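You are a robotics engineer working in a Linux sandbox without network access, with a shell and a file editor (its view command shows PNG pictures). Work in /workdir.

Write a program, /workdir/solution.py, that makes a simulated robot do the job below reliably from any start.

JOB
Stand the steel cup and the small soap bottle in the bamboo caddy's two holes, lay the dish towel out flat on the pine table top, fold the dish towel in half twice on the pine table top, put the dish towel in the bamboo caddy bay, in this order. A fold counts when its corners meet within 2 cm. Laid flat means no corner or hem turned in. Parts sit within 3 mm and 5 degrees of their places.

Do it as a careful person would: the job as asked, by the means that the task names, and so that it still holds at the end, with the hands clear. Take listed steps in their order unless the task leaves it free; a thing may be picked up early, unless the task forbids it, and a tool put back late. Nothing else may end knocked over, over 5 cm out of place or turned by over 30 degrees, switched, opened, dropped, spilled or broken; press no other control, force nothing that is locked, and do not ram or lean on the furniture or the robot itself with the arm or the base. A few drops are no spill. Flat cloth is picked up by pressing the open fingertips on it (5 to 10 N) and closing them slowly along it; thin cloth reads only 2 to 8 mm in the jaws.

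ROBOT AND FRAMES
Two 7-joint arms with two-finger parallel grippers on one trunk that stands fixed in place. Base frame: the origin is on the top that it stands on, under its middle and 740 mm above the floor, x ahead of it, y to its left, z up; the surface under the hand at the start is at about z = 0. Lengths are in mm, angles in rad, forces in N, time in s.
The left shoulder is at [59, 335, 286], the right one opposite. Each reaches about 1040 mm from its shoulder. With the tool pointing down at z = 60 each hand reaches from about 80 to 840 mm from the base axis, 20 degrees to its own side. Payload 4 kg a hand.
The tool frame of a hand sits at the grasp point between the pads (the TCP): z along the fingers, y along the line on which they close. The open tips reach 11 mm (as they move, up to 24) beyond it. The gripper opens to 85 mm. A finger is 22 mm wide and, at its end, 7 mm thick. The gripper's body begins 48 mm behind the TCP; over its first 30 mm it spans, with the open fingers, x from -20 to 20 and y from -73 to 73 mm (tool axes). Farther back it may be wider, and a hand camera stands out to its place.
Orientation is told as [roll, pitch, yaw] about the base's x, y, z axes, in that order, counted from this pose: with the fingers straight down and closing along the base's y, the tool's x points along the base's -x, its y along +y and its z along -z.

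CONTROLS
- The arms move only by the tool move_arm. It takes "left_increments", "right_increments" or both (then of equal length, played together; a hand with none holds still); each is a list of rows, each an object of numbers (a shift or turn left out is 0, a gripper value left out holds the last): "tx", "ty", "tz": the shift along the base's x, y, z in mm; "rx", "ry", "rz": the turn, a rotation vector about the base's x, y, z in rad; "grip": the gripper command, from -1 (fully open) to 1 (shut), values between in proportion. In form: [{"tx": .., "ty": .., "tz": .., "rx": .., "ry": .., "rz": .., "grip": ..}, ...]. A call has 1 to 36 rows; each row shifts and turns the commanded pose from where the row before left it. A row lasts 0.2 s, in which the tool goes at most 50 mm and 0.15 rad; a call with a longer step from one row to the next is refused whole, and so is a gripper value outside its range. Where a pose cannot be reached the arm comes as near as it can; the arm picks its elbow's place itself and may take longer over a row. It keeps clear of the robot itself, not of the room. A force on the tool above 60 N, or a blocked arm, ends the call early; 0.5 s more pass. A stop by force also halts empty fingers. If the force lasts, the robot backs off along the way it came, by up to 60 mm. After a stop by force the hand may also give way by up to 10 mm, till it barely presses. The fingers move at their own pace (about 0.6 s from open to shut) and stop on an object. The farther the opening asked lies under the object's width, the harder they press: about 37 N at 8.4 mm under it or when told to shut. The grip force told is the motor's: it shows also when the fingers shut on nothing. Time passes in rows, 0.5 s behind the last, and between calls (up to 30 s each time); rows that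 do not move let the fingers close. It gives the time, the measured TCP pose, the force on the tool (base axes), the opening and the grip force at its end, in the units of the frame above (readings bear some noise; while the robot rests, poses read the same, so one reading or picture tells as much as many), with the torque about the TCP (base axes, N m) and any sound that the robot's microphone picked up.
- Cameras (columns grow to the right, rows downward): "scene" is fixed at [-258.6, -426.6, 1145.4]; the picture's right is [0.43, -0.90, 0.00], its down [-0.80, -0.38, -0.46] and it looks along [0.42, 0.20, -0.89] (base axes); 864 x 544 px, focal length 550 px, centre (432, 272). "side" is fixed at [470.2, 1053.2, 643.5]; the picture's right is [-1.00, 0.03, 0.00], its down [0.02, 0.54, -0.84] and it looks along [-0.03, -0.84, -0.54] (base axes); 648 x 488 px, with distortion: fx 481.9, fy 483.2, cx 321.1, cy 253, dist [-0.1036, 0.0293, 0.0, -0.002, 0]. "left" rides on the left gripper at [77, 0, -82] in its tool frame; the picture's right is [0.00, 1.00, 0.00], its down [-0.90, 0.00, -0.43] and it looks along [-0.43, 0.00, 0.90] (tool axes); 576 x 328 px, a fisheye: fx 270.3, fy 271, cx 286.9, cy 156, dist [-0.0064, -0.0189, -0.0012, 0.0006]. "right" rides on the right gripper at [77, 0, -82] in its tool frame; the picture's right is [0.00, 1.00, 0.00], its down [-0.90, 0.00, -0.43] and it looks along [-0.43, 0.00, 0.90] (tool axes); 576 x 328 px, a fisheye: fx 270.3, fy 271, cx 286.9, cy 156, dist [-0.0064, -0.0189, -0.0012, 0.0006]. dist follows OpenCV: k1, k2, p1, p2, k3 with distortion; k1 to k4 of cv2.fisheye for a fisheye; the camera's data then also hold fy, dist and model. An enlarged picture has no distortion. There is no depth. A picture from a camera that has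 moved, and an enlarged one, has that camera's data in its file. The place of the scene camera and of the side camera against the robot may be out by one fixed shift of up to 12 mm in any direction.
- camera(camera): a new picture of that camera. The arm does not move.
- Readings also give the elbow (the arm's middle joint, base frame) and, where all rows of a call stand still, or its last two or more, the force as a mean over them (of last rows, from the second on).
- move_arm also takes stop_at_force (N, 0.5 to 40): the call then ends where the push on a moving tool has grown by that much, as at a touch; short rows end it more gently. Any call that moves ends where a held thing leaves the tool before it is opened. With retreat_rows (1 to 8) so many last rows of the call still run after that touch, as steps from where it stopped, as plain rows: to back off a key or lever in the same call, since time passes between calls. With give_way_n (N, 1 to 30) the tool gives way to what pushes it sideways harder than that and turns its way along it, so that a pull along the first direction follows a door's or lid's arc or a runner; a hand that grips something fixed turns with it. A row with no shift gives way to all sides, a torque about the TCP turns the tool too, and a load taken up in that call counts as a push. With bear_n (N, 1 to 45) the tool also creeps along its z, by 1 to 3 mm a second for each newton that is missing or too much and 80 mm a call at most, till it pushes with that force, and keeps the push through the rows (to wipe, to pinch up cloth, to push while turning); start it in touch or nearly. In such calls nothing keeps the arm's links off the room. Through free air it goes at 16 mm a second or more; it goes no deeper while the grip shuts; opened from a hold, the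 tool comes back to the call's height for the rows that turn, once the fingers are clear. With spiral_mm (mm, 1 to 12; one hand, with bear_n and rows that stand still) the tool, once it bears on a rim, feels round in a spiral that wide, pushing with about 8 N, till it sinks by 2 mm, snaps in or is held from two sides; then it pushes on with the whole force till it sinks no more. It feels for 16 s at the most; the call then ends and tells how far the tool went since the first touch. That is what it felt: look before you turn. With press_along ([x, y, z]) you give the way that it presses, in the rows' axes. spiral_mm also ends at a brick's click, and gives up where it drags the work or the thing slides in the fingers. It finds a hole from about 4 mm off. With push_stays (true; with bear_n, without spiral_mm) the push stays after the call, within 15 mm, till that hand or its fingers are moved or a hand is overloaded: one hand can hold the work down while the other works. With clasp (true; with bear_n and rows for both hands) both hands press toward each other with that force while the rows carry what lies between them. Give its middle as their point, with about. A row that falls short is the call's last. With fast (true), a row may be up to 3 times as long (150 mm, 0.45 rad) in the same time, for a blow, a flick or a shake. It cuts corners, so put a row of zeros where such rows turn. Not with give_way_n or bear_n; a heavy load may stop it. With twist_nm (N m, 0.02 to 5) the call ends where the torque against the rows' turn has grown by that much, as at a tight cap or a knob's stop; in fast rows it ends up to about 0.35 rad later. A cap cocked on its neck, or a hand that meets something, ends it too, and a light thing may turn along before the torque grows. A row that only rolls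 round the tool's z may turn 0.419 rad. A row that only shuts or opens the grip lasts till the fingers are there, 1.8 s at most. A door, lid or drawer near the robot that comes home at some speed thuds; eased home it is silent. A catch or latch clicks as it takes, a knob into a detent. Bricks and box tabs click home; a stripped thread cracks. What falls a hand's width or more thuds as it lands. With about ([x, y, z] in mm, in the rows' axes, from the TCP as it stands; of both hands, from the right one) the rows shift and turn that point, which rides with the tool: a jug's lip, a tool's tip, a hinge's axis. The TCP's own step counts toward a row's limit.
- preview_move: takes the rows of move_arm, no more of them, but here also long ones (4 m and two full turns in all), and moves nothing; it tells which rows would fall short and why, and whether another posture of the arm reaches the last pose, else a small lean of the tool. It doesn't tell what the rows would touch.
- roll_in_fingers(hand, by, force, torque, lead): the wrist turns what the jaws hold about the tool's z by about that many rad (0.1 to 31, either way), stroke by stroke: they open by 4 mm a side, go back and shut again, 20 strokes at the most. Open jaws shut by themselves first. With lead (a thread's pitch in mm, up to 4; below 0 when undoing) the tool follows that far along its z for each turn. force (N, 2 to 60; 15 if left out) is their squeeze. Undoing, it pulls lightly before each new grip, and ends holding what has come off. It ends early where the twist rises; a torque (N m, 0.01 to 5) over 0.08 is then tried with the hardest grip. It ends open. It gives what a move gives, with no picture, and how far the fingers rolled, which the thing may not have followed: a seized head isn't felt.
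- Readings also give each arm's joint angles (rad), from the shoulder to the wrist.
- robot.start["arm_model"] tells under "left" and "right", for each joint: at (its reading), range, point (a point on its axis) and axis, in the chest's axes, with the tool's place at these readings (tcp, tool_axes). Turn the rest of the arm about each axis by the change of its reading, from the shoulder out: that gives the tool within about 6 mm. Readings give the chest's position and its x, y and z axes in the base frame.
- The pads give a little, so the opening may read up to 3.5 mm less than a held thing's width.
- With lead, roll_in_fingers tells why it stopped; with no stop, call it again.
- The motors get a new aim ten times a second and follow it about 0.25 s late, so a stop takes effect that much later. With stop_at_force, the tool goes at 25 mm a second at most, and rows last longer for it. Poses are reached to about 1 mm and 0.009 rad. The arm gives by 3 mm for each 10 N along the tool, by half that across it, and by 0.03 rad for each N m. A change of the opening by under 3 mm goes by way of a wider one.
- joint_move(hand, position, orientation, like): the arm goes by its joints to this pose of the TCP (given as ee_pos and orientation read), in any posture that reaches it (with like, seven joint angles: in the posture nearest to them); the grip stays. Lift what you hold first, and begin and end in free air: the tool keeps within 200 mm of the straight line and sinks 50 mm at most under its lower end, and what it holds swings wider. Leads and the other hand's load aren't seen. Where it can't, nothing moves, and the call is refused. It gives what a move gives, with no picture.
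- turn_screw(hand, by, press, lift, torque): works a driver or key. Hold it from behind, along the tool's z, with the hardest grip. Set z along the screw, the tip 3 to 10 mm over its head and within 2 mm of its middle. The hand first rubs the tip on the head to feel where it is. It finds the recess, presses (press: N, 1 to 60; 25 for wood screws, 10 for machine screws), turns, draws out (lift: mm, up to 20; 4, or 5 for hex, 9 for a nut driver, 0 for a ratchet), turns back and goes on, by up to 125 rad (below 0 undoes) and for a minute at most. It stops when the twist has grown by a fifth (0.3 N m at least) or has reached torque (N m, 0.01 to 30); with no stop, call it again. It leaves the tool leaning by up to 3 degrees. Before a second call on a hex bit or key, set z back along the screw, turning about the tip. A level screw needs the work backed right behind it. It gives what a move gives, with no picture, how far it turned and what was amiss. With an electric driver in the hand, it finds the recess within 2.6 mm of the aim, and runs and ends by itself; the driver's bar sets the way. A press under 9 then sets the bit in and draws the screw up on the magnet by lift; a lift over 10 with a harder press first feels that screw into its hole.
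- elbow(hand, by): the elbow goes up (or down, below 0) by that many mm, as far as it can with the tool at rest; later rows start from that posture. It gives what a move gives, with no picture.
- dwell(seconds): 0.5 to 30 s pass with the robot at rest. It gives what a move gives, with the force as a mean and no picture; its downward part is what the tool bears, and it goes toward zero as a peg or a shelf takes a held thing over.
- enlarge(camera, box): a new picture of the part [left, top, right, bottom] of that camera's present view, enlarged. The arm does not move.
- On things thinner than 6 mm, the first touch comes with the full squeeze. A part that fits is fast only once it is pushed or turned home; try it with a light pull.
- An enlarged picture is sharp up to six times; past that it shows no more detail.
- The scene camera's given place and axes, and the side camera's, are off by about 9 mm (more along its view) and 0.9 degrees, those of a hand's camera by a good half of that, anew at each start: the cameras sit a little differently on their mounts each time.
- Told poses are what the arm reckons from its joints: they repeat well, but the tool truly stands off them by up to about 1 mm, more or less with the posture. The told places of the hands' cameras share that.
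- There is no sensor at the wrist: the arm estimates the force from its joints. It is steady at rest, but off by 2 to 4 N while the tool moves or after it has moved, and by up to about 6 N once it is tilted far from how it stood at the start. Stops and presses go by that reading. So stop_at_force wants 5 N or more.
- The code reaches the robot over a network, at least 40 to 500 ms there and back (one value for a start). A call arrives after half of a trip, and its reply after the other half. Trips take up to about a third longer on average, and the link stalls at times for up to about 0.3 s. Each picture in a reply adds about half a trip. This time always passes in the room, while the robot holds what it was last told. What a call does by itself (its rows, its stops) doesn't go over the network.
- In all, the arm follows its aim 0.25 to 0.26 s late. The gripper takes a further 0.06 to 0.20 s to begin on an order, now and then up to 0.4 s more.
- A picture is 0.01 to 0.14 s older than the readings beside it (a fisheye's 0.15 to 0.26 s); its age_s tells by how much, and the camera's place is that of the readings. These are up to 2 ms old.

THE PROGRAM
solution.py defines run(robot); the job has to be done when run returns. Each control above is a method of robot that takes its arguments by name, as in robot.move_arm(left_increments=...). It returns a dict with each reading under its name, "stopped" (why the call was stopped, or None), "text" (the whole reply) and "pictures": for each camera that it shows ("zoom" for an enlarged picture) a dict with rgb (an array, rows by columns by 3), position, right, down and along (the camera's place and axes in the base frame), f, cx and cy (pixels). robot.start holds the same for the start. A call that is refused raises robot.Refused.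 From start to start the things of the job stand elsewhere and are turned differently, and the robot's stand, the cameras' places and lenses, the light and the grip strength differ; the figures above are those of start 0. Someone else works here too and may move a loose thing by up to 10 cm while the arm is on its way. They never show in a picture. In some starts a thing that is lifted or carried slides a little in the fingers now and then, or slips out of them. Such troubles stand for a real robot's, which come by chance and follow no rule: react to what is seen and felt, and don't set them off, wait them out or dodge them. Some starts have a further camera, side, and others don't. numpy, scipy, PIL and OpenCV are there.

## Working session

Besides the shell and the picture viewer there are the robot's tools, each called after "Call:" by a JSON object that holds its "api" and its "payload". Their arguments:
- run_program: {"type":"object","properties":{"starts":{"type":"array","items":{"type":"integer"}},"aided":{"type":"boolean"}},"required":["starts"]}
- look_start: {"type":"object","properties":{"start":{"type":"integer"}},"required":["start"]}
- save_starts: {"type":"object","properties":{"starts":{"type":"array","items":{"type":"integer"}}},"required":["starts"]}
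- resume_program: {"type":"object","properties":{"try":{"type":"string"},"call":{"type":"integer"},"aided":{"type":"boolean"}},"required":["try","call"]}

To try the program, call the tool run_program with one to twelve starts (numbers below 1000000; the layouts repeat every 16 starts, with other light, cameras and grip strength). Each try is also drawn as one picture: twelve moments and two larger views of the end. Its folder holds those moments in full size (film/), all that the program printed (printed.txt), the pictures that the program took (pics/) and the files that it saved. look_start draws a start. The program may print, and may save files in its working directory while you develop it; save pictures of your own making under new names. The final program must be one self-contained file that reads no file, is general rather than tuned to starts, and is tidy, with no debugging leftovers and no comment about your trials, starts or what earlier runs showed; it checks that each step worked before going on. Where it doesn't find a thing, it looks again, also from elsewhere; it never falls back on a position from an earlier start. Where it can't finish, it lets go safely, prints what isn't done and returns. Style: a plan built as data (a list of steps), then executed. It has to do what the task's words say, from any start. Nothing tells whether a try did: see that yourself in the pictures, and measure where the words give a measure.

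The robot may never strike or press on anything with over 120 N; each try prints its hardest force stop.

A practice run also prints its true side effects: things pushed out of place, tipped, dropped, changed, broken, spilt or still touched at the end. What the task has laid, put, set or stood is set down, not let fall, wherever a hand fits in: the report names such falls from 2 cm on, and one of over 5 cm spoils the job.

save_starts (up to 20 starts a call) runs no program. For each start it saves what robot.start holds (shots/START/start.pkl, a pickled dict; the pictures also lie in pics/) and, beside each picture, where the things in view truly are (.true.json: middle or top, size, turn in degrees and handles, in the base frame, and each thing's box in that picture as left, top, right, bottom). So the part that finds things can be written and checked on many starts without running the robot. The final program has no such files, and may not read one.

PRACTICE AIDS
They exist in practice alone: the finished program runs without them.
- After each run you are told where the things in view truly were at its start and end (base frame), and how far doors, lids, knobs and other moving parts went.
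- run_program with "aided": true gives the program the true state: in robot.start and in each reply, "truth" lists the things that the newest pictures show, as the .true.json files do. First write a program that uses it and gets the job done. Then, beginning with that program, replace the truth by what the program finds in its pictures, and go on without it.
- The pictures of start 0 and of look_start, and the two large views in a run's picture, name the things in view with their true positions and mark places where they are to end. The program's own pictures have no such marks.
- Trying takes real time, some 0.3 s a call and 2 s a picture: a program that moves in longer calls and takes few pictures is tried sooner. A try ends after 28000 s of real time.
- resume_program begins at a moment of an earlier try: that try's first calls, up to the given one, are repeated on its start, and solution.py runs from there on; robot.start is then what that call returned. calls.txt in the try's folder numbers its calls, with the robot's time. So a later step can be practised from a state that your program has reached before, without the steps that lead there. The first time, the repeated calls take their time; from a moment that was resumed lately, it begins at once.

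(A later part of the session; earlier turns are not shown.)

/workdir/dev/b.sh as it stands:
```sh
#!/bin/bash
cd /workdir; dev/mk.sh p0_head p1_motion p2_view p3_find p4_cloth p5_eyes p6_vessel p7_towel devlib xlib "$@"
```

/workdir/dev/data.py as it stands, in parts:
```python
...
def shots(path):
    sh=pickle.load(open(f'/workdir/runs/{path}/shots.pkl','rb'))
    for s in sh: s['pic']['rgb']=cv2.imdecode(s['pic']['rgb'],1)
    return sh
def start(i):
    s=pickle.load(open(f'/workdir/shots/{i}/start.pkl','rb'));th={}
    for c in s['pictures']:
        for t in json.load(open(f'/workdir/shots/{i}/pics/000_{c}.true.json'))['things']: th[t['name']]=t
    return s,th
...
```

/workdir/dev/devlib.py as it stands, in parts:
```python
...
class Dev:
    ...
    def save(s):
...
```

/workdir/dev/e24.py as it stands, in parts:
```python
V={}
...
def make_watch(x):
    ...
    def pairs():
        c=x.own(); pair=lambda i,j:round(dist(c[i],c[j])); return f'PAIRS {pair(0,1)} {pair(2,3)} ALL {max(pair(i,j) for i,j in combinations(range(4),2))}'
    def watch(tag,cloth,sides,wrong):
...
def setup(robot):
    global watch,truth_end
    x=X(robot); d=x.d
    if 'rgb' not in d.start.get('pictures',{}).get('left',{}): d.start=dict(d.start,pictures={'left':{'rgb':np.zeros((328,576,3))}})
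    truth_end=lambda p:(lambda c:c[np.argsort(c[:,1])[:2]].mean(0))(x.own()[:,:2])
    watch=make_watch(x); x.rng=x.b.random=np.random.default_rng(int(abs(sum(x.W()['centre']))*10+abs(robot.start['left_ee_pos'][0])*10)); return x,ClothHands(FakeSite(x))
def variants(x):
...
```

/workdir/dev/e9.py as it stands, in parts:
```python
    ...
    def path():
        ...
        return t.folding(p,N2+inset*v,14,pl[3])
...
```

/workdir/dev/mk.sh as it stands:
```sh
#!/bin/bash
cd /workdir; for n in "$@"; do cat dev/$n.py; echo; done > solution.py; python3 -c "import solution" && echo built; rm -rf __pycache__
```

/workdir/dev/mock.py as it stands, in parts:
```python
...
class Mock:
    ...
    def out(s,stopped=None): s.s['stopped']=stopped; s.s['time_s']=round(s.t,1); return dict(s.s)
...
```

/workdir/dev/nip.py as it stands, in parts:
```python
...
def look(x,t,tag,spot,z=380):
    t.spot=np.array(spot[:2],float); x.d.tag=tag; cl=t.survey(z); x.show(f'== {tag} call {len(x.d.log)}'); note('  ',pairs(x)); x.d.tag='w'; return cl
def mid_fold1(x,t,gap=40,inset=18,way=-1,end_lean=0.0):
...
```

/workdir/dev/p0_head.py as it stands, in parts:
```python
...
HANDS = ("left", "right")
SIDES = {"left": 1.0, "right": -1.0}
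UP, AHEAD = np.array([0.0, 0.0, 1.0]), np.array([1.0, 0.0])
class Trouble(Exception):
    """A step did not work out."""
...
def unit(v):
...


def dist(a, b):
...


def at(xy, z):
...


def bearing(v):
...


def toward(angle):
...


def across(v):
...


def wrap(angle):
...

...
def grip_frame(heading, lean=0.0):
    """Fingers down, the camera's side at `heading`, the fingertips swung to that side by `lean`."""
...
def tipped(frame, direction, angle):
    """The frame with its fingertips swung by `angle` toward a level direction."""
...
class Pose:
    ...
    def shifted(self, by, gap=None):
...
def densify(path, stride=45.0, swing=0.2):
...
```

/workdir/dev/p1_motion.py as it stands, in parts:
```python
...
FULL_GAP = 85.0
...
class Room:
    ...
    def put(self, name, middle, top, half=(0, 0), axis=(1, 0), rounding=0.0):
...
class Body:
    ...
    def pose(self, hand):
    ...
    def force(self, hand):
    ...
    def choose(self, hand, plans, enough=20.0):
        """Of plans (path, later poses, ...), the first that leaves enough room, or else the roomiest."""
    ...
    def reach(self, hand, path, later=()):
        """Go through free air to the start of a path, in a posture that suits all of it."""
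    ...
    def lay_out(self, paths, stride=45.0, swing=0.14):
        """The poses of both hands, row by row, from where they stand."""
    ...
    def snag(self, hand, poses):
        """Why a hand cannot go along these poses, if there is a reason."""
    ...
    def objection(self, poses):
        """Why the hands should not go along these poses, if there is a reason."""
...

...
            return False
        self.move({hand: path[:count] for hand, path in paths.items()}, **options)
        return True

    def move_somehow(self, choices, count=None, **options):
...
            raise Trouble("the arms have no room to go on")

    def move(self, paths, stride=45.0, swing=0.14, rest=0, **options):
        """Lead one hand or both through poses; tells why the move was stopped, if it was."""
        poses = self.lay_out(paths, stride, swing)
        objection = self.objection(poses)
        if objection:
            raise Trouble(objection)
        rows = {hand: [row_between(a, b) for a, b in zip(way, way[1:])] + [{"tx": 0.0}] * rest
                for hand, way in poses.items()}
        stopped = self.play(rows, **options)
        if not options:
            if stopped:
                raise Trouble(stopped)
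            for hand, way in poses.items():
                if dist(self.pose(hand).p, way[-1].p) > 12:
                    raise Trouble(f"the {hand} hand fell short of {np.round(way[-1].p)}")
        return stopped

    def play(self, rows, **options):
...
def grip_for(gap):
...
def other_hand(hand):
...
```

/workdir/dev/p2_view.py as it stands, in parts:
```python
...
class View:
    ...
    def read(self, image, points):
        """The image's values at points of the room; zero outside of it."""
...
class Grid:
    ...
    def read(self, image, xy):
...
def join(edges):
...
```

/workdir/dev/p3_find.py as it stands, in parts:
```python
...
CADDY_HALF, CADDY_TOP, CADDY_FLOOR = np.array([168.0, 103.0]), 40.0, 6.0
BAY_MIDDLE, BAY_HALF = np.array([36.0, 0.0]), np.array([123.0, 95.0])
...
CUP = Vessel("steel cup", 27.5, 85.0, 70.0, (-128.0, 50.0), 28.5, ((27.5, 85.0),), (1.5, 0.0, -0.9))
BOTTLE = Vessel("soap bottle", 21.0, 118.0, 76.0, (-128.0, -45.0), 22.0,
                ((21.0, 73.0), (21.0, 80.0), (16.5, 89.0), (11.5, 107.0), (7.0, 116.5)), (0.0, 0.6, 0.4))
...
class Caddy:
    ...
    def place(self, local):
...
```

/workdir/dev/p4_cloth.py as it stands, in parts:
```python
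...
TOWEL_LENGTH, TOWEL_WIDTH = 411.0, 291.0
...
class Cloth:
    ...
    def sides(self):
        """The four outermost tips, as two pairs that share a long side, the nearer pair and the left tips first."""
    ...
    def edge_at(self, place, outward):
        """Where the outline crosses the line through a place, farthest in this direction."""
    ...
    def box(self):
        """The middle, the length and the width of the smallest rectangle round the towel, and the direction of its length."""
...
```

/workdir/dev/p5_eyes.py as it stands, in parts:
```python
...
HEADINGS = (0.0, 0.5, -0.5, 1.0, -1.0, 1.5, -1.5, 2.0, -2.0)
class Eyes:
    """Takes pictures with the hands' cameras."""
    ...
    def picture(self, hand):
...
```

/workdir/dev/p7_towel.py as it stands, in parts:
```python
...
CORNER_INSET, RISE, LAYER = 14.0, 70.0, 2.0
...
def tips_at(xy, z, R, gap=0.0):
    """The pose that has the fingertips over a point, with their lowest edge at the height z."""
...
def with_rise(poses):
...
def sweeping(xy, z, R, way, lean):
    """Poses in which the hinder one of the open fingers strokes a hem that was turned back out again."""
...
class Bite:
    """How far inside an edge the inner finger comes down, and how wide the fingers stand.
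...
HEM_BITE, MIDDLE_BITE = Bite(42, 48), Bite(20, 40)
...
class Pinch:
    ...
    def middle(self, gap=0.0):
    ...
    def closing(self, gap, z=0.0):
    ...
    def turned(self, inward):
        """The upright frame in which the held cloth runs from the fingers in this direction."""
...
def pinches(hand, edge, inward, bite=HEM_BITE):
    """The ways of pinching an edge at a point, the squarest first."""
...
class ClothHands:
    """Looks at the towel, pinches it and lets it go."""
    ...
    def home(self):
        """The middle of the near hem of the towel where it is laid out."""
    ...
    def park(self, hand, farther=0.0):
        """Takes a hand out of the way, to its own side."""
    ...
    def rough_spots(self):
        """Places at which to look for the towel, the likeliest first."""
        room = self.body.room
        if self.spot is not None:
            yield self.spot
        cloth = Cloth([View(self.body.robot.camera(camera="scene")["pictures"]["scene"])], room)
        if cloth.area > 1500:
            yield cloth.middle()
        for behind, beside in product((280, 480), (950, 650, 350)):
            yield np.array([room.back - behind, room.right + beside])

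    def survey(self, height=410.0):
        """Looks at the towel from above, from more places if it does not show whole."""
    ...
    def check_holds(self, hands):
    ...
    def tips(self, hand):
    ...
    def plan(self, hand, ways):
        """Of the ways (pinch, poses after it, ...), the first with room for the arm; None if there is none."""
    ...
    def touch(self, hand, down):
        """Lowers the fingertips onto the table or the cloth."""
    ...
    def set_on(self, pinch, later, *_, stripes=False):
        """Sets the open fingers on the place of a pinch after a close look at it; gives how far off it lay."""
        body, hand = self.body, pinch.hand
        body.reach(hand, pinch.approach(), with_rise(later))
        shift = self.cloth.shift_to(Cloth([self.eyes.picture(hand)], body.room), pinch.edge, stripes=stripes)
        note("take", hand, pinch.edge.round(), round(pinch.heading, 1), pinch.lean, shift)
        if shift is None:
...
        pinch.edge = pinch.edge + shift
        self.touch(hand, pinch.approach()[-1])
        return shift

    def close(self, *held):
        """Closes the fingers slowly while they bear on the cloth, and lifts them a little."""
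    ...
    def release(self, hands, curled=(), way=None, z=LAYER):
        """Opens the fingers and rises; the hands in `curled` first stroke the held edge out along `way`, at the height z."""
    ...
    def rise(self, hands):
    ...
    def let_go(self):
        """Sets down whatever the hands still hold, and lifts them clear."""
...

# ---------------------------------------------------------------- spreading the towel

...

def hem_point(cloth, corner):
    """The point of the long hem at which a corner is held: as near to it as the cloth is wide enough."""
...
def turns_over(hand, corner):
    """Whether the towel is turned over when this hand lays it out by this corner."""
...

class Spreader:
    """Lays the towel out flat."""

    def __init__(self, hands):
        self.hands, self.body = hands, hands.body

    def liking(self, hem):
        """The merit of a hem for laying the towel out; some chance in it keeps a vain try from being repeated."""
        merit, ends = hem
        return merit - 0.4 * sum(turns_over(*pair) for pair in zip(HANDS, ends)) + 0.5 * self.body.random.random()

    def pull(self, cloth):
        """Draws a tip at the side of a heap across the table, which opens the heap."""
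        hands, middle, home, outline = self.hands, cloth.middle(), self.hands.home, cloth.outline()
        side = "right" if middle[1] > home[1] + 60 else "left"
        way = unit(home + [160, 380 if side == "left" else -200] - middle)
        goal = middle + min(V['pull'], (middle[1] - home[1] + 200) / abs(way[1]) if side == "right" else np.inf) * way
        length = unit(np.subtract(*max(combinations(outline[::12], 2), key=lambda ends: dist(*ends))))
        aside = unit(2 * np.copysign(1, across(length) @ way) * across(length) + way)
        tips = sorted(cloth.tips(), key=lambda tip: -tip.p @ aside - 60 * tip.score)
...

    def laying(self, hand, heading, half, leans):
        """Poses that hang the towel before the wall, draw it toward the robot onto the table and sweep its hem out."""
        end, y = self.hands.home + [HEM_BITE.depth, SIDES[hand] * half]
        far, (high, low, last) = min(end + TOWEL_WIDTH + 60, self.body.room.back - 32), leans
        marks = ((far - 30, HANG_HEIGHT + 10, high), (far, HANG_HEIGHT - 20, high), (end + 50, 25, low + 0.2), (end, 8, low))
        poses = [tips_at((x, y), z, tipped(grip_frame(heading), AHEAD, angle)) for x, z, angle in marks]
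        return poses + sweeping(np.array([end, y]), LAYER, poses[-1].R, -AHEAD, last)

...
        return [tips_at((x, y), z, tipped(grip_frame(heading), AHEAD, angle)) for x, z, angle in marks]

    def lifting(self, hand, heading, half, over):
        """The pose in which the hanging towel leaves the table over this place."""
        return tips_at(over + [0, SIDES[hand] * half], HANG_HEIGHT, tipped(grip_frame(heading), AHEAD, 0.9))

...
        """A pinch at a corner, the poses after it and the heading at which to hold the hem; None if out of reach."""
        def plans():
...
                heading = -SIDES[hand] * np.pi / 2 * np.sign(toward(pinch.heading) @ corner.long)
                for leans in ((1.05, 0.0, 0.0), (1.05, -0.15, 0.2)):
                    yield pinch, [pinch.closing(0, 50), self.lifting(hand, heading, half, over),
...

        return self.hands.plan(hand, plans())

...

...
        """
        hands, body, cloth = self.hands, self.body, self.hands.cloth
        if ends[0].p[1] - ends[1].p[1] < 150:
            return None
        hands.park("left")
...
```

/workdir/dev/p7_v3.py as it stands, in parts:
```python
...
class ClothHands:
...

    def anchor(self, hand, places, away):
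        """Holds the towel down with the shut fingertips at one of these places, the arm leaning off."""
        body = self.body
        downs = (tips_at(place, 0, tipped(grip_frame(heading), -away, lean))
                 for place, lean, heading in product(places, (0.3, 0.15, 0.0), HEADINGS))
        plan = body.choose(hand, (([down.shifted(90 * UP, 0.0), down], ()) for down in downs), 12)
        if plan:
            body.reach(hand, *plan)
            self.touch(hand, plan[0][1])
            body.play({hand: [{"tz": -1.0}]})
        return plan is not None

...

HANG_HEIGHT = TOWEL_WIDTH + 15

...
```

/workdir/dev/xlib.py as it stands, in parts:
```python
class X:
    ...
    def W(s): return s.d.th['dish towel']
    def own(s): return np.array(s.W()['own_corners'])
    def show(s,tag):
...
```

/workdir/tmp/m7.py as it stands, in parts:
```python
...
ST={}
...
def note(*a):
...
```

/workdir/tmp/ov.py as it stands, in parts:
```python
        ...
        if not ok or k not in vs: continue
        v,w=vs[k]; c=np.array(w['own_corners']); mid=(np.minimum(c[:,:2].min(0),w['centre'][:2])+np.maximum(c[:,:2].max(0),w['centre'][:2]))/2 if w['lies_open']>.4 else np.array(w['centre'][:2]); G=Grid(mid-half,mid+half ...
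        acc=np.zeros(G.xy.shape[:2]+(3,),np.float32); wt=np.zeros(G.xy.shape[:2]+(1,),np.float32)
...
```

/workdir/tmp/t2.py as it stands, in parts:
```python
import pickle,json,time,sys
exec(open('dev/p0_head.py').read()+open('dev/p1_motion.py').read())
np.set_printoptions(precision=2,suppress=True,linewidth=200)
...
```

```bash
cd /workdir; cp dev/p7_towel.py dev/p7_v3.py; python3 - <<'E'
p='dev/p7_towel.py'; s=open(p).read()
# lay: landing is a parameter; no strokes
a=s.index("    def anchor(self"); b=s.index("# ---------------------------------------------------------------- spreading the towel")
s=s[:a].rstrip()+"\n\n\n"+s[b:]
s=s.replace('''        if shift is None:
            raise Trouble("the towel has moved")
''','''        if shift is None:
            shift = np.zeros(2)
''')
a=s.index("class Spreader:")
s=s[:a]+'''class Spreader:
    """Lays the towel out flat."""

    def __init__(self, hands):
        self.hands, self.body = hands, hands.body

    def liking(self, hem):
        """The merit of a hem for laying the towel out; some chance in it keeps a vain try from being repeated."""
        merit, ends = hem
        return merit - 0.4 * sum(turns_over(*pair) for pair in zip(HANDS, ends)) + 0.5 * self.body.random.random()

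'''+s[s.index("    def pull(self"):s.index("    def laying(self")]+'''    def laying(self, hand, heading, half, leans):
        """Poses that hang the towel before the wall, draw it toward the robot onto the table and sweep its hem out."""
        end, y = self.hands.home + [HEM_BITE.depth, SIDES[hand] * half]
        far, (high, low, last) = min(end + TOWEL_WIDTH + 60, self.body.room.back - 32), leans
        marks = ((far - 30, HANG_HEIGHT + 10, high), (far, HANG_HEIGHT - 20, high), (end + 50, 25, low + 0.2), (end, 8, low))
        poses = [tips_at((x, y), z, tipped(grip_frame(heading), AHEAD, angle)) for x, z, angle in marks]
        return poses + sweeping(np.array([end, y]), LAYER, poses[-1].R, -AHEAD, last)

    def doubling(self, hand, heading, half, leans, slid=0.0):
        """Poses that hang the towel, draw its lower half onto the table toward the robot and lay the upper half back over it."""
        fold, y = self.hands.home + [V['foldx'], SIDES[hand] * half]
        far, (high, low, last), rest = min(fold + 260, self.body.room.back - 32), leans, TOWEL_WIDTH / 2 - HEM_BITE.depth
        end = fold + TOWEL_WIDTH / 2 - 30 + slid
        marks = ((far - 30, HANG_HEIGHT + 10, high), (far, HANG_HEIGHT - 20, high), (fold + 20, rest + 16, low + 0.2), (fold - 10, rest + 10, low + 0.1),
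                 (fold + 0.55 * rest, 0.72 * rest, last + 0.1), (end - 14, 28, last), (end, 8 + LAYER, last))
        return [tips_at((x, y), z, tipped(grip_frame(heading), AHEAD, angle)) for x, z, angle in marks]

    def lifting(self, hand, heading, half, over):
        """The pose in which the hanging towel leaves the table over this place."""
        return tips_at(over + [0, SIDES[hand] * half], HANG_HEIGHT, tipped(grip_frame(heading), AHEAD, 0.9))

    def plan_hang(self, hand, corner, half, over, landing, bite):
        """A pinch at a corner, the poses after it and the heading at which to hold the hem; None if out of reach."""
        def plans():
            for pinch in pinches(hand, hem_point(self.hands.cloth, corner), corner.short, bite):
                heading = -SIDES[hand] * np.pi / 2 * np.sign(toward(pinch.heading) @ corner.long)
                for leans in ((1.05, 0.0, 0.0), (1.05, -0.15, 0.2)):
                    yield pinch, [pinch.closing(0, 50), self.lifting(hand, heading, half, over),
                                  *landing(hand, heading, 191, leans)], heading

        return self.hands.plan(hand, plans())

    def hang(self, ends, landing, bite=HEM_BITE):
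        """Lifts the towel by two tips and draws the hem between them taut.

        Gives the headings of the hands and half their distance, or None if the tips are out of reach.
        """
        hands, body, cloth = self.hands, self.body, self.hands.cloth
        if ends[0].p[1] - ends[1].p[1] < 150:
            return None
        hands.park("left")
        half = min(dist(*(hem_point(cloth, corner) for corner in ends)) / 2 - 15, 170)
        at_wall = np.array([body.room.back - 70, hands.home[1]])
        trailing = np.minimum(2 * cloth.middle() - (ends[0].p + ends[1].p) / 2, [at_wall[0], np.inf])
        for share in (0.9, 0.6, 0.3, 0.0):
            over = at_wall + share * (trailing - at_wall)
            plans = {hand: self.plan_hang(hand, corner, half, over, landing, bite) for hand, corner in zip(HANDS, ends)}
            if all(plans.values()):
                break
        else:
            return None
        hands.set_on(*plans["left"])
        plans["right"] = self.plan_hang("right", ends[1], half, over, landing, bite)
        if not plans["right"]:
            hands.rise(["left"])
            return None
        hands.set_on(*plans["right"])
        hands.close(*(plan[0] for plan in plans.values()))
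        headings = {hand: plan[2] for hand, plan in plans.items()}
        for lifts in (2, 1):
            ways = {hand: ([*plans[hand][1][:lifts], *way] for way in self.landings(landing, hand, headings[hand], half))
                    for hand in HANDS}
            if body.try_moves(ways, lifts + 1, stride=30):
                break
        else:
            raise Trouble("the arms have no room to lift the towel")
        body.move({hand: [body.pose(hand).shifted([0, SIDES[hand] * (TAUT - half), 0])] for hand in HANDS},
                  stride=4, stop_at_force=5.5)
        half = (hands.tips("left")[1] - hands.tips("right")[1]) / 2
        note("taut", round(2 * half))
        hands.check_holds(HANDS)
        return headings, half - 3

    @staticmethod
    def landings(landing, hand, heading, half, **more):
        for low, last, high in product((0.0, -0.15, -0.3), (0.0, 0.2), (1.05, 0.85, 1.2)):
            yield with_rise(landing(hand, heading, half, (high, low, last), **more))

    def land(self, held, landing, first, count, **more):
        headings, half = held
        ways = {hand: (way[first:] for way in self.landings(landing, hand, headings[hand], half, **more)) for hand in HANDS}
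        if not self.body.try_moves(ways, count, stride=20):
            raise Trouble("the arms have no room to lay the towel down")

    def lay(self, ends, bite=HEM_BITE):
        """Lays the towel out by two tips; False if they are out of reach."""
        hands, curled = self.hands, [hand for hand, corner in zip(HANDS, ends) if turns_over(hand, corner)]
        note("lay", curled)
        held = self.hang(ends, self.laying, bite)
        if held:
            self.land(held, self.laying, 1, 3)
            hands.release(HANDS, curled, -AHEAD, 2.5)
            hands.spot = hands.home + [TOWEL_WIDTH / 2, 0]
        return bool(held)
'''
s=s.replace("HANG_HEIGHT = TOWEL_WIDTH + 15","HANG_HEIGHT, TAUT = TOWEL_WIDTH + 15, 196.0")
open(p,'w').write(s)
p='dev/p1_motion.py'; s=open(p).read()
a=s.index("    def move_somehow"); b=s.index("    def move(self")
s=s[:a]+'''    def try_moves(self, ways, count=None, **options):
        """Leads each hand along the first `count` poses of the first of its ways that is clear; False if one has none."""
        paths = {hand: next((path for path in ways[hand] if not self.snag(hand, densify([self.pose(hand), *path]))), None)
                 for hand in ways}
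        if not all(paths.values()) or self.objection(self.lay_out(paths)):
            return False
        self.move({hand: path[:count] for hand, path in paths.items()}, **options)
        return True

    def move_somehow(self, choices, count=None, **options):
        """Makes the first of these moves that can be made."""
        if not any(self.try_moves(ways, count, **options) for ways in choices):
            raise Trouble("the arms have no room to go on")

'''+s[b:]
open(p,'w').write(s)
E
grep -n "move_somehow" dev/p6_vessel.py | head
```

```text
(no output)
```

```bash
cd /workdir; cat > dev/e25.py <<'E'
V={}
class FakeSite:
    def __init__(s,x):
        s.body=x.b; s.eyes=Eyes(x.b); s.caddy=Caddy(x.C,0.)
        for v in (CUP,BOTTLE): x.b.room.put(v.name,s.caddy.place(v.hole),6+v.height,rounding=v.radius)
        for hand,chain in x.b.chains.items(): x.b.room.put(hand+' pillar',chain.points[1],chain.points[1,2]+55,rounding=50)
def setup(robot):
    x=X(robot); d=x.d
    if 'rgb' not in d.start.get('pictures',{}).get('left',{}): d.start=dict(d.start,pictures={'left':{'rgb':np.zeros((328,576,3))}})
    x.rng=x.b.random=np.random.default_rng(int(abs(sum(x.W()['centre']))*10+abs(robot.start['left_ee_pos'][0])*10)); x.n=0; x.ch=lambda *a:a[x.rng.integers(len(a))]
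    return x,ClothHands(FakeSite(x))
def pairs(x):
    c=x.own(); pair=lambda i,j:round(dist(c[i],c[j])); return f'PAIRS {pair(0,1)} {pair(2,3)} ALL {max(pair(i,j) for i,j in combinations(range(4),2))}'
def look(x,t,tag,z=410.):
    cl=t.survey(z); x.n+=1; x.d.shots[-1]['tag']=tag=f'{tag}{x.n}' if tag=='spread' else tag; x.show(f'== {tag} call {len(x.d.log)}')
    if tag[0]!='s' or tag[1]=='t': note(f'   box',np.round(cl.box()[1:3]),pairs(x))
    return cl
def peek(x,t,h,tag):
    x.d.tag=tag; v=t.eyes.picture(h); x.d.tag='w'; x.show(tag); return v
def truly_flat(x):
    c=x.own(); D=lambda i,j:dist(c[i],c[j]); return min(D(0,3),D(1,2))>397 and min(D(0,1),D(2,3))>277 and min(D(0,2),D(1,3))>484 and x.W()['lies_open']>=.97
def iron(x,t):
    c=x.own(); i=np.argmax(c[:,2]); b=x.b
    if c[i,2]<12: return
    inw=unit(unit(c[(i+1)%4,:2]-c[i,:2])+unit(c[(i-1)%4,:2]-c[i,:2])); h='left' if c[i,1]>c[:,1].mean() else 'right'; t.park(other_hand(h)); P=c[i,:2]
    def ps():
        for lean in (0,.25,-.25):
            for hd in sorted(wrap(bearing(inw)+np.array([-.5,.5])*np.pi),key=abs):
                R=grip_frame(hd,lean); yield [tips_at(P+32*inw,90,R),tips_at(P+32*inw,12,R),tips_at(P+2*inw,6,R)],()
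    pl=b.choose(h,ps(),8)
    if pl is None: return
    b.reach(h,*pl); b.move({h:pl[0][1:]},stride=10); F=x.ch(12,30); b.play({h:[{'tx':0.}]*36},bear_n=F,press_along=[0,0,-1]); peek(x,t,h,f'iron{F}'); t.rise([h]); look(x,t,'ironed')
def spread(x,t,S,need_near):
    last=None; ironed=False; vain=0
    for _ in range(12):
        cl=look(x,t,'spread'); share=cl.area/TOWEL_LENGTH/TOWEL_WIDTH; flat=truly_flat(x)
        if flat and last=='flip' and not ironed and V['iron']: ironed=True; iron(x,t); cl=t.cloth
        if flat and (last=='near' or last and not need_near): return cl
        if x.d.t>V['cap']: break
        try:
            if share>.8:
                near,far=cl.sides(); c=x.own(); farc=c[np.argsort(c[:,0])[2:]]
                hems=[near,far] if last!='near' or (not vain and dist(*farc)>402 and cl.box()[2]>275) else [far,near]; vain=last=='near' and hems[0] is near
            else: hems=[e for _,e in sorted(cl.hems() if share>.32 else [],key=S.liking)[:-4:-1]]
            last=None
            for e in hems:
                if S.lay(e): last='flip' if turns_over('left',e[0]) else 'near'; break
            else: S.pull(cl)
        except Trouble as e: note('TROUBLE',e); t.let_go()
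    raise Trouble('not flat')
def lower_hem(x):
    c=x.own(); return c[np.argsort(c[:,2])[:2]]
def fold_s(x,t,S):
    held=S.hang(t.cloth.sides()[1],S.doubling)
    if not held: raise Trouble('no S plan')
    S.land(held,S.doubling,1,4); x.b.play({h:[{'tx':0.}]*2 for h in HANDS})
    for h in HANDS: peek(x,t,h,'mid1'+h[0])
    slid=lower_hem(x)[:,0].mean()-(t.home[0]+V['foldx']+TOWEL_WIDTH/2)+2; note('slid',round(slid))
    S.land(held,S.doubling,5,2,slid=slid); peek(x,t,'left','land1'); t.release(HANDS); t.spot=t.home+[V['foldx']+73,0]
def folding(pinch,goal,z,end_lean):
    way,half=unit(goal-pinch.edge),dist(goal,pinch.edge)/2
    end,top=goal-pinch.bite.depth*way,0.88*(half-pinch.bite.depth)
    marks=((pinch.middle()+8*way,22,0),(goal-half*way,top,.5),(end-45*way,z+50,.9),(end-14*way,z+20,1),(end,z,1))
    return [tips_at(xy,height,tipped(pinch.turned(way),way,share*end_lean)) for xy,height,share in marks]
def fold_c(x,t):
    b=x.b; near,far=t.cloth.sides(); plans={}; goals={}; t.park('left'); ins=V['inset1']
    for h,n,f in zip(HANDS,near,far):
        goals[h]=g=n.p+ins*n.long
        def ps():
            for p,lean in product(pinches(h,f.p+ins*f.long,f.short),(0.,.2)):
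                path=folding(p,g,10,lean); yield p,[*path,*sweeping(g-42*f.short,4.5,path[-1].R,f.short,lean)],lean
        plans[h]=t.plan(h,ps())
        if not plans[h]: raise Trouble('no C plan')
    for h in HANDS: t.set_on(*plans[h])
    t.close(*(p[0] for p in plans.values())); before=(lambda c:c[np.argsort(c[:,0])[:2]])(x.own())[:,0].mean()
    b.move({h:folding(plans[h][0],goals[h],10,plans[h][2])[:3] for h in HANDS},stride=18,rest=2)
    for h in HANDS: peek(x,t,h,'mid1'+h[0])
    slid=lower_hem(x)[:,0].mean()-before; note('slid',round(slid))
    b.move({h:folding(plans[h][0],goals[h]+[slid+4,0],10,plans[h][2])[3:] for h in HANDS},stride=14,rest=1); peek(x,t,'left','land1')
    t.release(HANDS,HANDS,-AHEAD,4.5); t.spot=t.home+[80,0]
def strip(x,t):
    cl=t.cloth; middle,_,width,along=cl.box(); v=across(along); v=v*np.sign(v@(x.own()[:,:2].mean(0)-middle)); return cl,middle,width,along,v
def fold2_c(x,t):
    b=x.b; cl,middle,width,along,v=strip(x,t); bite=Bite(*V['bite2']); z=8
    edge,goal=(cl.edge_at(middle+(width/2-V['inset2'])*v,w) for w in (-along,along))
    def ps(h):
        for lean,p in product(V['lean2'],pinches(h,edge,along,bite)): yield p,folding(p,goal,z+6,lean),lean
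    for h in HANDS[::-1] if middle[1]<10 else HANDS:
        t.park(other_hand(h),130*(h=='right')); plan=t.plan(h,ps(h))
        if plan: break
    else: raise Trouble('no plan 2')
    p,_,lean=plan; end=lambda:lower_hem(x)[:,1].mean(); before=np.sort(x.own()[:,1])[:2].mean(); t.set_on(*plan); t.close(p)
    b.move({h:folding(p,goal,z+6,lean)[:3]},stride=16,rest=2); peek(x,t,h,'mid2'); slid=end()-before; note('slid',round(slid),'lean',lean)
    b.move({h:folding(p,goal+[0,slid],z+6,lean)[3:]},stride=14,rest=1); peek(x,t,h,'land2')
    b.play({h:[{'grip':grip_for(g)} for g in (12,25,40,50)]}); b.move({h:[b.pose(h).shifted(at(30*along,25)),b.pose(h).shifted(at(35*along,70),FULL_GAP)]},stride=20)
    t.spot=middle+TOWEL_LENGTH/4*along
def fold2_s(x,t):
    b=x.b; cl,middle,width,along,v=strip(x,t); bite=Bite(*V['bite2']); h='right'; t.park('left',130); way=np.array([0.,1.])
    edge=cl.edge_at(middle+(width/2-V['inset2'])*v,along); H=TOWEL_LENGTH-bite.depth; rest=TOWEL_LENGTH/2-bite.depth
    def path(p,high,xx,slid=0.):
        fold=np.array([xx,t.home[1]+70]); end=fold-(TOWEL_LENGTH/2-30)*way+slid*way; fr=p.turned(way)
        marks=((p.middle(),40,0),(p.middle()+40*way,200,high/2),(fold-290*way,H+35,high),(fold-20*way,rest+20,.3),(fold+10*way,rest+12,.2),(fold-.75*rest*way,.5*rest,0),(end+14*way,32,0),(end,14,0))
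        return [tips_at(xy,z,tipped(fr,way,a)) for xy,z,a in marks]
    plan=t.plan(h,((p,path(p,high,xx),high,xx) for p,xx,high in product(list(pinches(h,edge,-along,bite))[:6],(edge[0],edge[0]-60),(1.0,.6,1.3,0.))))
    if not plan: note('no S2 plan'); return fold2_c(x,t)
    p,_,high,xx=plan; t.set_on(*plan); t.close(p)
    b.move({h:path(p,high,xx)[:3]},stride=25,rest=3); peek(x,t,h,'hang2'); b.move({h:path(p,high,xx)[3:6]},stride=18,rest=2); peek(x,t,h,'mid2')
    slid=lower_hem(x)[:,1].mean()-(t.home[1]+70-TOWEL_LENGTH/2); note('slid',round(slid),high,round(xx))
    b.move({h:path(p,high,xx,slid)[6:]},stride=14,rest=1); peek(x,t,h,'land2'); t.release([h]); t.spot=np.array([xx,t.home[1]-30])
def packet(x,t):
    cl=t.cloth; middle,_,width,out=cl.box(); c=x.own()[:,:2].mean(0)-middle; out=out*np.sign(out@c); v=across(out)*np.sign(across(out)@c); return cl,middle,width,out,v
def heights(x,t):
    b=x.b; cl,middle,width,out,v=packet(x,t); edge=cl.edge_at(middle,-v); h='right'; t.park('left'); res=[]
    pl=b.choose(h,(([tips_at(edge,60,grip_frame(hd)),tips_at(edge,0,grip_frame(hd))],()) for hd in HEADINGS),8); b.reach(h,*pl); R=pl[0][0].R
    for d in (-30,40):
        b.move({h:[tips_at(edge+d*v,40,R)]}); t.touch(h,tips_at(edge+d*v,0,R))
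        for F in (4,10): b.play({h:[{'tx':0.}]*7},bear_n=F,press_along=[0,0,-1]); res.append((round(t.tips(h)[2],1),b.force(h)[2]))
        b.move({h:[b.pose(h).shifted(40*UP)]})
    note('heights',res); t.rise([h])
def carry(x,t,bay,k):
    b=x.b; cl,middle,width,out,v=packet(x,t); h='right'; depth=x.ch(40,48); bite=Bite(depth,depth+8,x.ch(5,7,9),x.ch(1,1,.6)); inset=x.ch(40,60); lean3=x.ch(0.,.3)
    edge=cl.edge_at(middle+(width/2-inset)*v,out); H=TOWEL_LENGTH/2-depth; t.park('left',100); note('carry',bite,inset,lean3)
    way=AHEAD if bay else np.array([0.,-1.]); side=across(way)*((edge-middle)@across(out)); floor=CADDY_FLOOR*bay
    tail=(t.site.caddy.place(BAY_MIDDLE) if bay else t.home+[120,-40])-TOWEL_LENGTH/4*way+side
    def ps():
        for p,lean,low in product(pinches(h,edge,-out,bite),(0.,.3,-.3),(0.,-.2)):
            fr=p.turned(-way)
            yield p,[p.closing(0,30),tips_at(p.middle()-.5*H*out,.65*H,p.turned(-out)),tips_at(p.middle()-.9*H*out,H+70,tipped(p.turned(-out),AHEAD,lean)),
                tips_at(tail+30*way,H+70,tipped(fr,way,lean)),tips_at(tail+4*way,H+16,tipped(fr,way,lean)),tips_at(tail+.55*H*way,.62*H,tipped(fr,way,low)),tips_at(tail+(H+6)*way,floor+10,tipped(fr,way,lean3))]
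    b.target='caddy'; plan=t.plan(h,ps())
    if not plan: raise Trouble('no carry plan')
    t.set_on(*plan); t.close(plan[0]); b.move({h:plan[1][:1]},stride=15,rest=1); peek(x,t,h,f'grip{k}')
    b.move({h:plan[1][1:4]},stride=22,rest=2); b.move({h:plan[1][4:]},stride=14,rest=1); peek(x,t,h,f'land{k}'); t.release([h]); b.target=None; t.spot=tail-side+100*way
def variants(x):
    V.update(cap=420,pull=400,pullz=90,foldx=40,iron=x.ch(0,1),f1=x.ch('S','S','C'),f2=x.ch('S','C'),inset1=x.ch(20,40),inset2=x.ch(73,90),bite2=x.ch((40,48,2,.3),(42,50,3,1)),lean2=(-.6,-.3,0.))
def run(robot):
    x,t=setup(robot); S=Spreader(t); variants(x); note({k:V[k] for k in('f1','f2','inset1','inset2','bite2')})
    try:
        spread(x,t,S,V['f1']=='S'); fold_s(x,t,S) if V['f1']=='S' else fold_c(x,t); look(x,t,'fold1')
        (fold2_s if V['f2']=='S' else fold2_c)(x,t); look(x,t,'fold2',330)
        if x.d.t<380: heights(x,t)
        for k in (3,4,5):
            bay=k==5 or x.d.t>520; carry(x,t,bay,k); look(x,t,f'stow{k}',330)
            if bay or x.W()['lies_open']>.32: break
    except Trouble as e: print('TROUBLE',e); note('END',e)
    finally: x.d.save()
E
dev/b.sh e25; cat > tmp/m8.py <<'E'
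exec(open('/workdir/tmp/m7.py').read().split("for i in eval")[0])
for i in eval(sys.argv[1]):
    m=Mock(i); x,t=setup(m); variants(x); home=t.home; S=Spreader(t); out=[]; peek=lambda *a:None; C={}
    x.own=lambda:np.array(C['c'],float)
    def st(mid,a,L,W,c=None): ST.update(mid=np.array(mid,float),a=a,L=L,W=W); t.spot=ST['mid']; C['c']=c; return t.survey()
    X0,Y0=home; flat=(home+[157,0],np.pi/2,411,291)
    def lay(k): assert S.lay(st(*flat).sides()[k]),'no plan'
    def f2(f,c): st(home+[113,0],np.pi/2,411,146,c); f(x,t)
    def cr(bay): st(home+[113,-60],np.pi/2,206,146,[[X0+186,Y0-160,1]]*4); carry(x,t,bay,3)
    steps=dict(lay=lambda:lay(0),S=lambda:(st(*flat,[[X0+185,0,1]]*4),fold_s(x,t,S)),C=lambda:(st(*flat,[[X0+12,0,1]]*4),fold_c(x,t)),
        f2c=lambda:f2(fold2_c,[[X0+186,Y0-205,1]]*4),f2s=lambda:f2(fold2_s,[[X0+186,Y0-135,1]]*4),c3=lambda:cr(False),h=lambda:heights(x,t),c5=lambda:cr(True))
    for k,f in steps.items():
        t0,c0=m.t,time.process_time()
        try: f(); out.append(f'{k} {m.t-t0:.0f}/{time.process_time()-c0:.0f}')
        except (Trouble,AssertionError) as e:
            out.append(f'{k} FAIL {e}')
            try: t.let_go()
            except Trouble as e: out.append(f'letgo {e}')
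    print(i,home,' | '.join(out),flush=True)
E
cd tmp; (python3 m8.py '[0,4,7]' v > o1.txt 2>&1 &  python3 m8.py '[1,9,12]' v > o2.txt 2>&1; wait); cut -c1-260 o1.txt o2.txt | grep -v -E '^$|take|gap|taut|snag|carry|lay \[|heights'
```

```text
built
   slid 0
   slid 0 1.3 432
0 [320.   23.5] lay FAIL the arms have no room to lift the towel | S FAIL the arms have no room to lift the towel | C 47/1 | f2c FAIL the arms would meet | f2s 37/1 | c3 37/0 | h 22/0 | c5 37/0
  left merit -31 miss 2.4 room -30 at [468. 314.  35.] ball 3 [298. 335. 633.] slack -31 j4 at [340. 294. 325.] mast 78 other 446 q0 [-0.4  0.9 -0.1  1.3 -0.5  1.2  2.1]
  left merit -29 miss 0.1 room -10 at [613. 275. 114.] ball 7 [644. 189. 410.] slack -29 j4 at [340. 294. 325.] mast 244 other 320 q0 [-0.2  1.3 -1.4  1.2  1.3  1.8  0.3]
   slid 0
   slid 0 1.3 370
4 [317.  123.5] lay FAIL the arms have no room to lift the towel | S FAIL the arms have no room to lift the towel | C 40/1 | f2c FAIL the arms would meet | f2s 50/2 | c3 36/0 | h 22/0 | c5 50/6
  left merit -26 miss 3.2 room -26 at [422. 214.  70.] ball 3 [240. 169. 631.] slack -19 j4 at [375. 202. 242.] mast 134 other 401 q0 [ 2.2 -1.2  1.7  1.9  1.   0.8  0.5]
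  left merit -26 miss 0.1 room -26 at [347. 198. 269.] ball 3 [215. 468. 652.] slack 24 j4 at [364. 200. 328.] mast 134 other 333 q0 [-0.4  1.2 -1.5  1.6  1.2  1.5  0.5]
  left merit -4 miss 2.8 room -4 at [525. 211. 110.] ball 3 [247. 132. 606.] slack 30 j4 at [410. 199. 327.] mast 98 other 253 q0 [ 0.7  0.8  0.9  1.6 -0.7  1.1 -1.3]
  left merit -4 miss 2.8 room -4 at [525. 211. 110.] ball 3 [247. 132. 606.] slack 30 j4 at [410. 199. 327.] mast 98 other 253 q0 [ 0.7  0.8  0.9  1.6 -0.7  1.1  1.9]
   slid 0
   slid 0 1.0 303
  right merit -17 miss 3.2 room -17 at [ 406. -313.  111.] ball 3 [ 212. -493.  643.] slack -8 j4 at [ 406. -313.   41.] mast 107 other 377 q0 [ 1.5  0.7  1.4  2.3 -1.3  0.8  0.8]
  right merit -23 miss 0.2 room -23 at [ 330. -193.  261.] ball 3 [ 273. -461.  625.] slack 23 j4 at [ 406. -313.   41.] mast 273 other 437 q0 [-0.4  0.8 -1.   1.7  0.4  1.  -1. ]
   slid 0
   slid 0 lean -0.6
   slid 0 1.0 372
1 [320.   0.] lay FAIL the arms have no room to lift the towel | S FAIL the arms have no room to lift the towel | C 39/1 | f2c 38/0 | f2s 47/1 | c3 37/0 | h 22/0 | c5 38/1
   slid 0
   slid 0 lean -0.6
   slid 0 1.0 412
9 [317.   0.] lay FAIL the arms have no room to lift the towel | S FAIL the arms have no room to lift the towel | C 43/1 | f2c 38/0 | f2s 71/1 | c3 33/0 | h 22/0 | c5 51/2
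  left merit -27 miss 0.1 room 37 at [616. 275. 114.] ball 7 [647. 189. 410.] slack -27 j4 at [347. 294. 325.] mast 248 other 321 q0 [-0.2  1.3 -1.4  1.1  1.3  1.8  0.4]
  left merit -27 miss 0.1 room 37 at [616. 275. 114.] ball 7 [647. 189. 410.] slack -27 j4 at [347. 294. 325.] mast 248 other 321 q0 [-0.2  1.3 -1.4  1.1  1.3  1.8  0.4]
   slid 0
   slid 0 1.3 416
12 [320.  123.5] lay FAIL the arms have no room to lift the towel | S FAIL the arms have no room to lift the towel | C 40/1 | f2c FAIL the arms would meet | f2s 35/0 | c3 37/0 | h 22/0 | c5 40/0
```

```bash
cd /workdir; python3 - <<'E'
p='dev/p7_towel.py'; s=open(p).read()
s=s.replace("{hand: ([*plans[hand][1][:lifts], *way] for way in self.landings(landing, hand, headings[hand], half))","{hand: [[*plans[hand][1][:lifts], *way] for way in self.landings(landing, hand, headings[hand], half)]")
open(p,'w').write(s)
p='dev/e25.py'; s=open(p).read()
s=s.replace("t.park(other_hand(h),130*(h=='right'))","t.park(other_hand(h),130)")
open(p,'w').write(s)
E
dev/b.sh e25; cd tmp; (python3 m8.py '[0,4,7]' > o1.txt 2>&1 &  python3 m8.py '[1,9,12]' > o2.txt 2>&1; wait); cut -c1-260 o1.txt o2.txt | grep -E '^[0-9]'
```

```text
built
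0 [320.   23.5] lay 55/1 | S 48/1 | C 39/1 | f2c 30/1 | f2s 43/1 | c3 36/0 | h 22/0 | c5 36/0
4 [317.  123.5] lay 48/1 | S 69/7 | C 59/1 | f2c 50/2 | f2s 48/2 | c3 33/1 | h 22/0 | c5 40/1
7 [267.   23.5] lay 61/2 | S 91/14 | C 68/2 | f2c 66/2 | f2s 55/4 | c3 56/2 | h 22/0 | c5 FAIL no carry plan
1 [320.   0.] lay 47/1 | S 50/1 | C 39/1 | f2c 38/0 | f2s 47/1 | c3 37/0 | h 22/0 | c5 38/1
9 [317.   0.] lay 57/2 | S 62/1 | C 50/1 | f2c 42/1 | f2s 71/1 | c3 33/0 | h 22/0 | c5 FAIL the right arm would touch something near [ 386. -483.  113.]
12 [320.  123.5] lay 63/2 | S 49/6 | C 39/1 | f2c FAIL the arms would meet | f2s 37/1 | c3 33/0 | h 22/0 | c5 40/0
```

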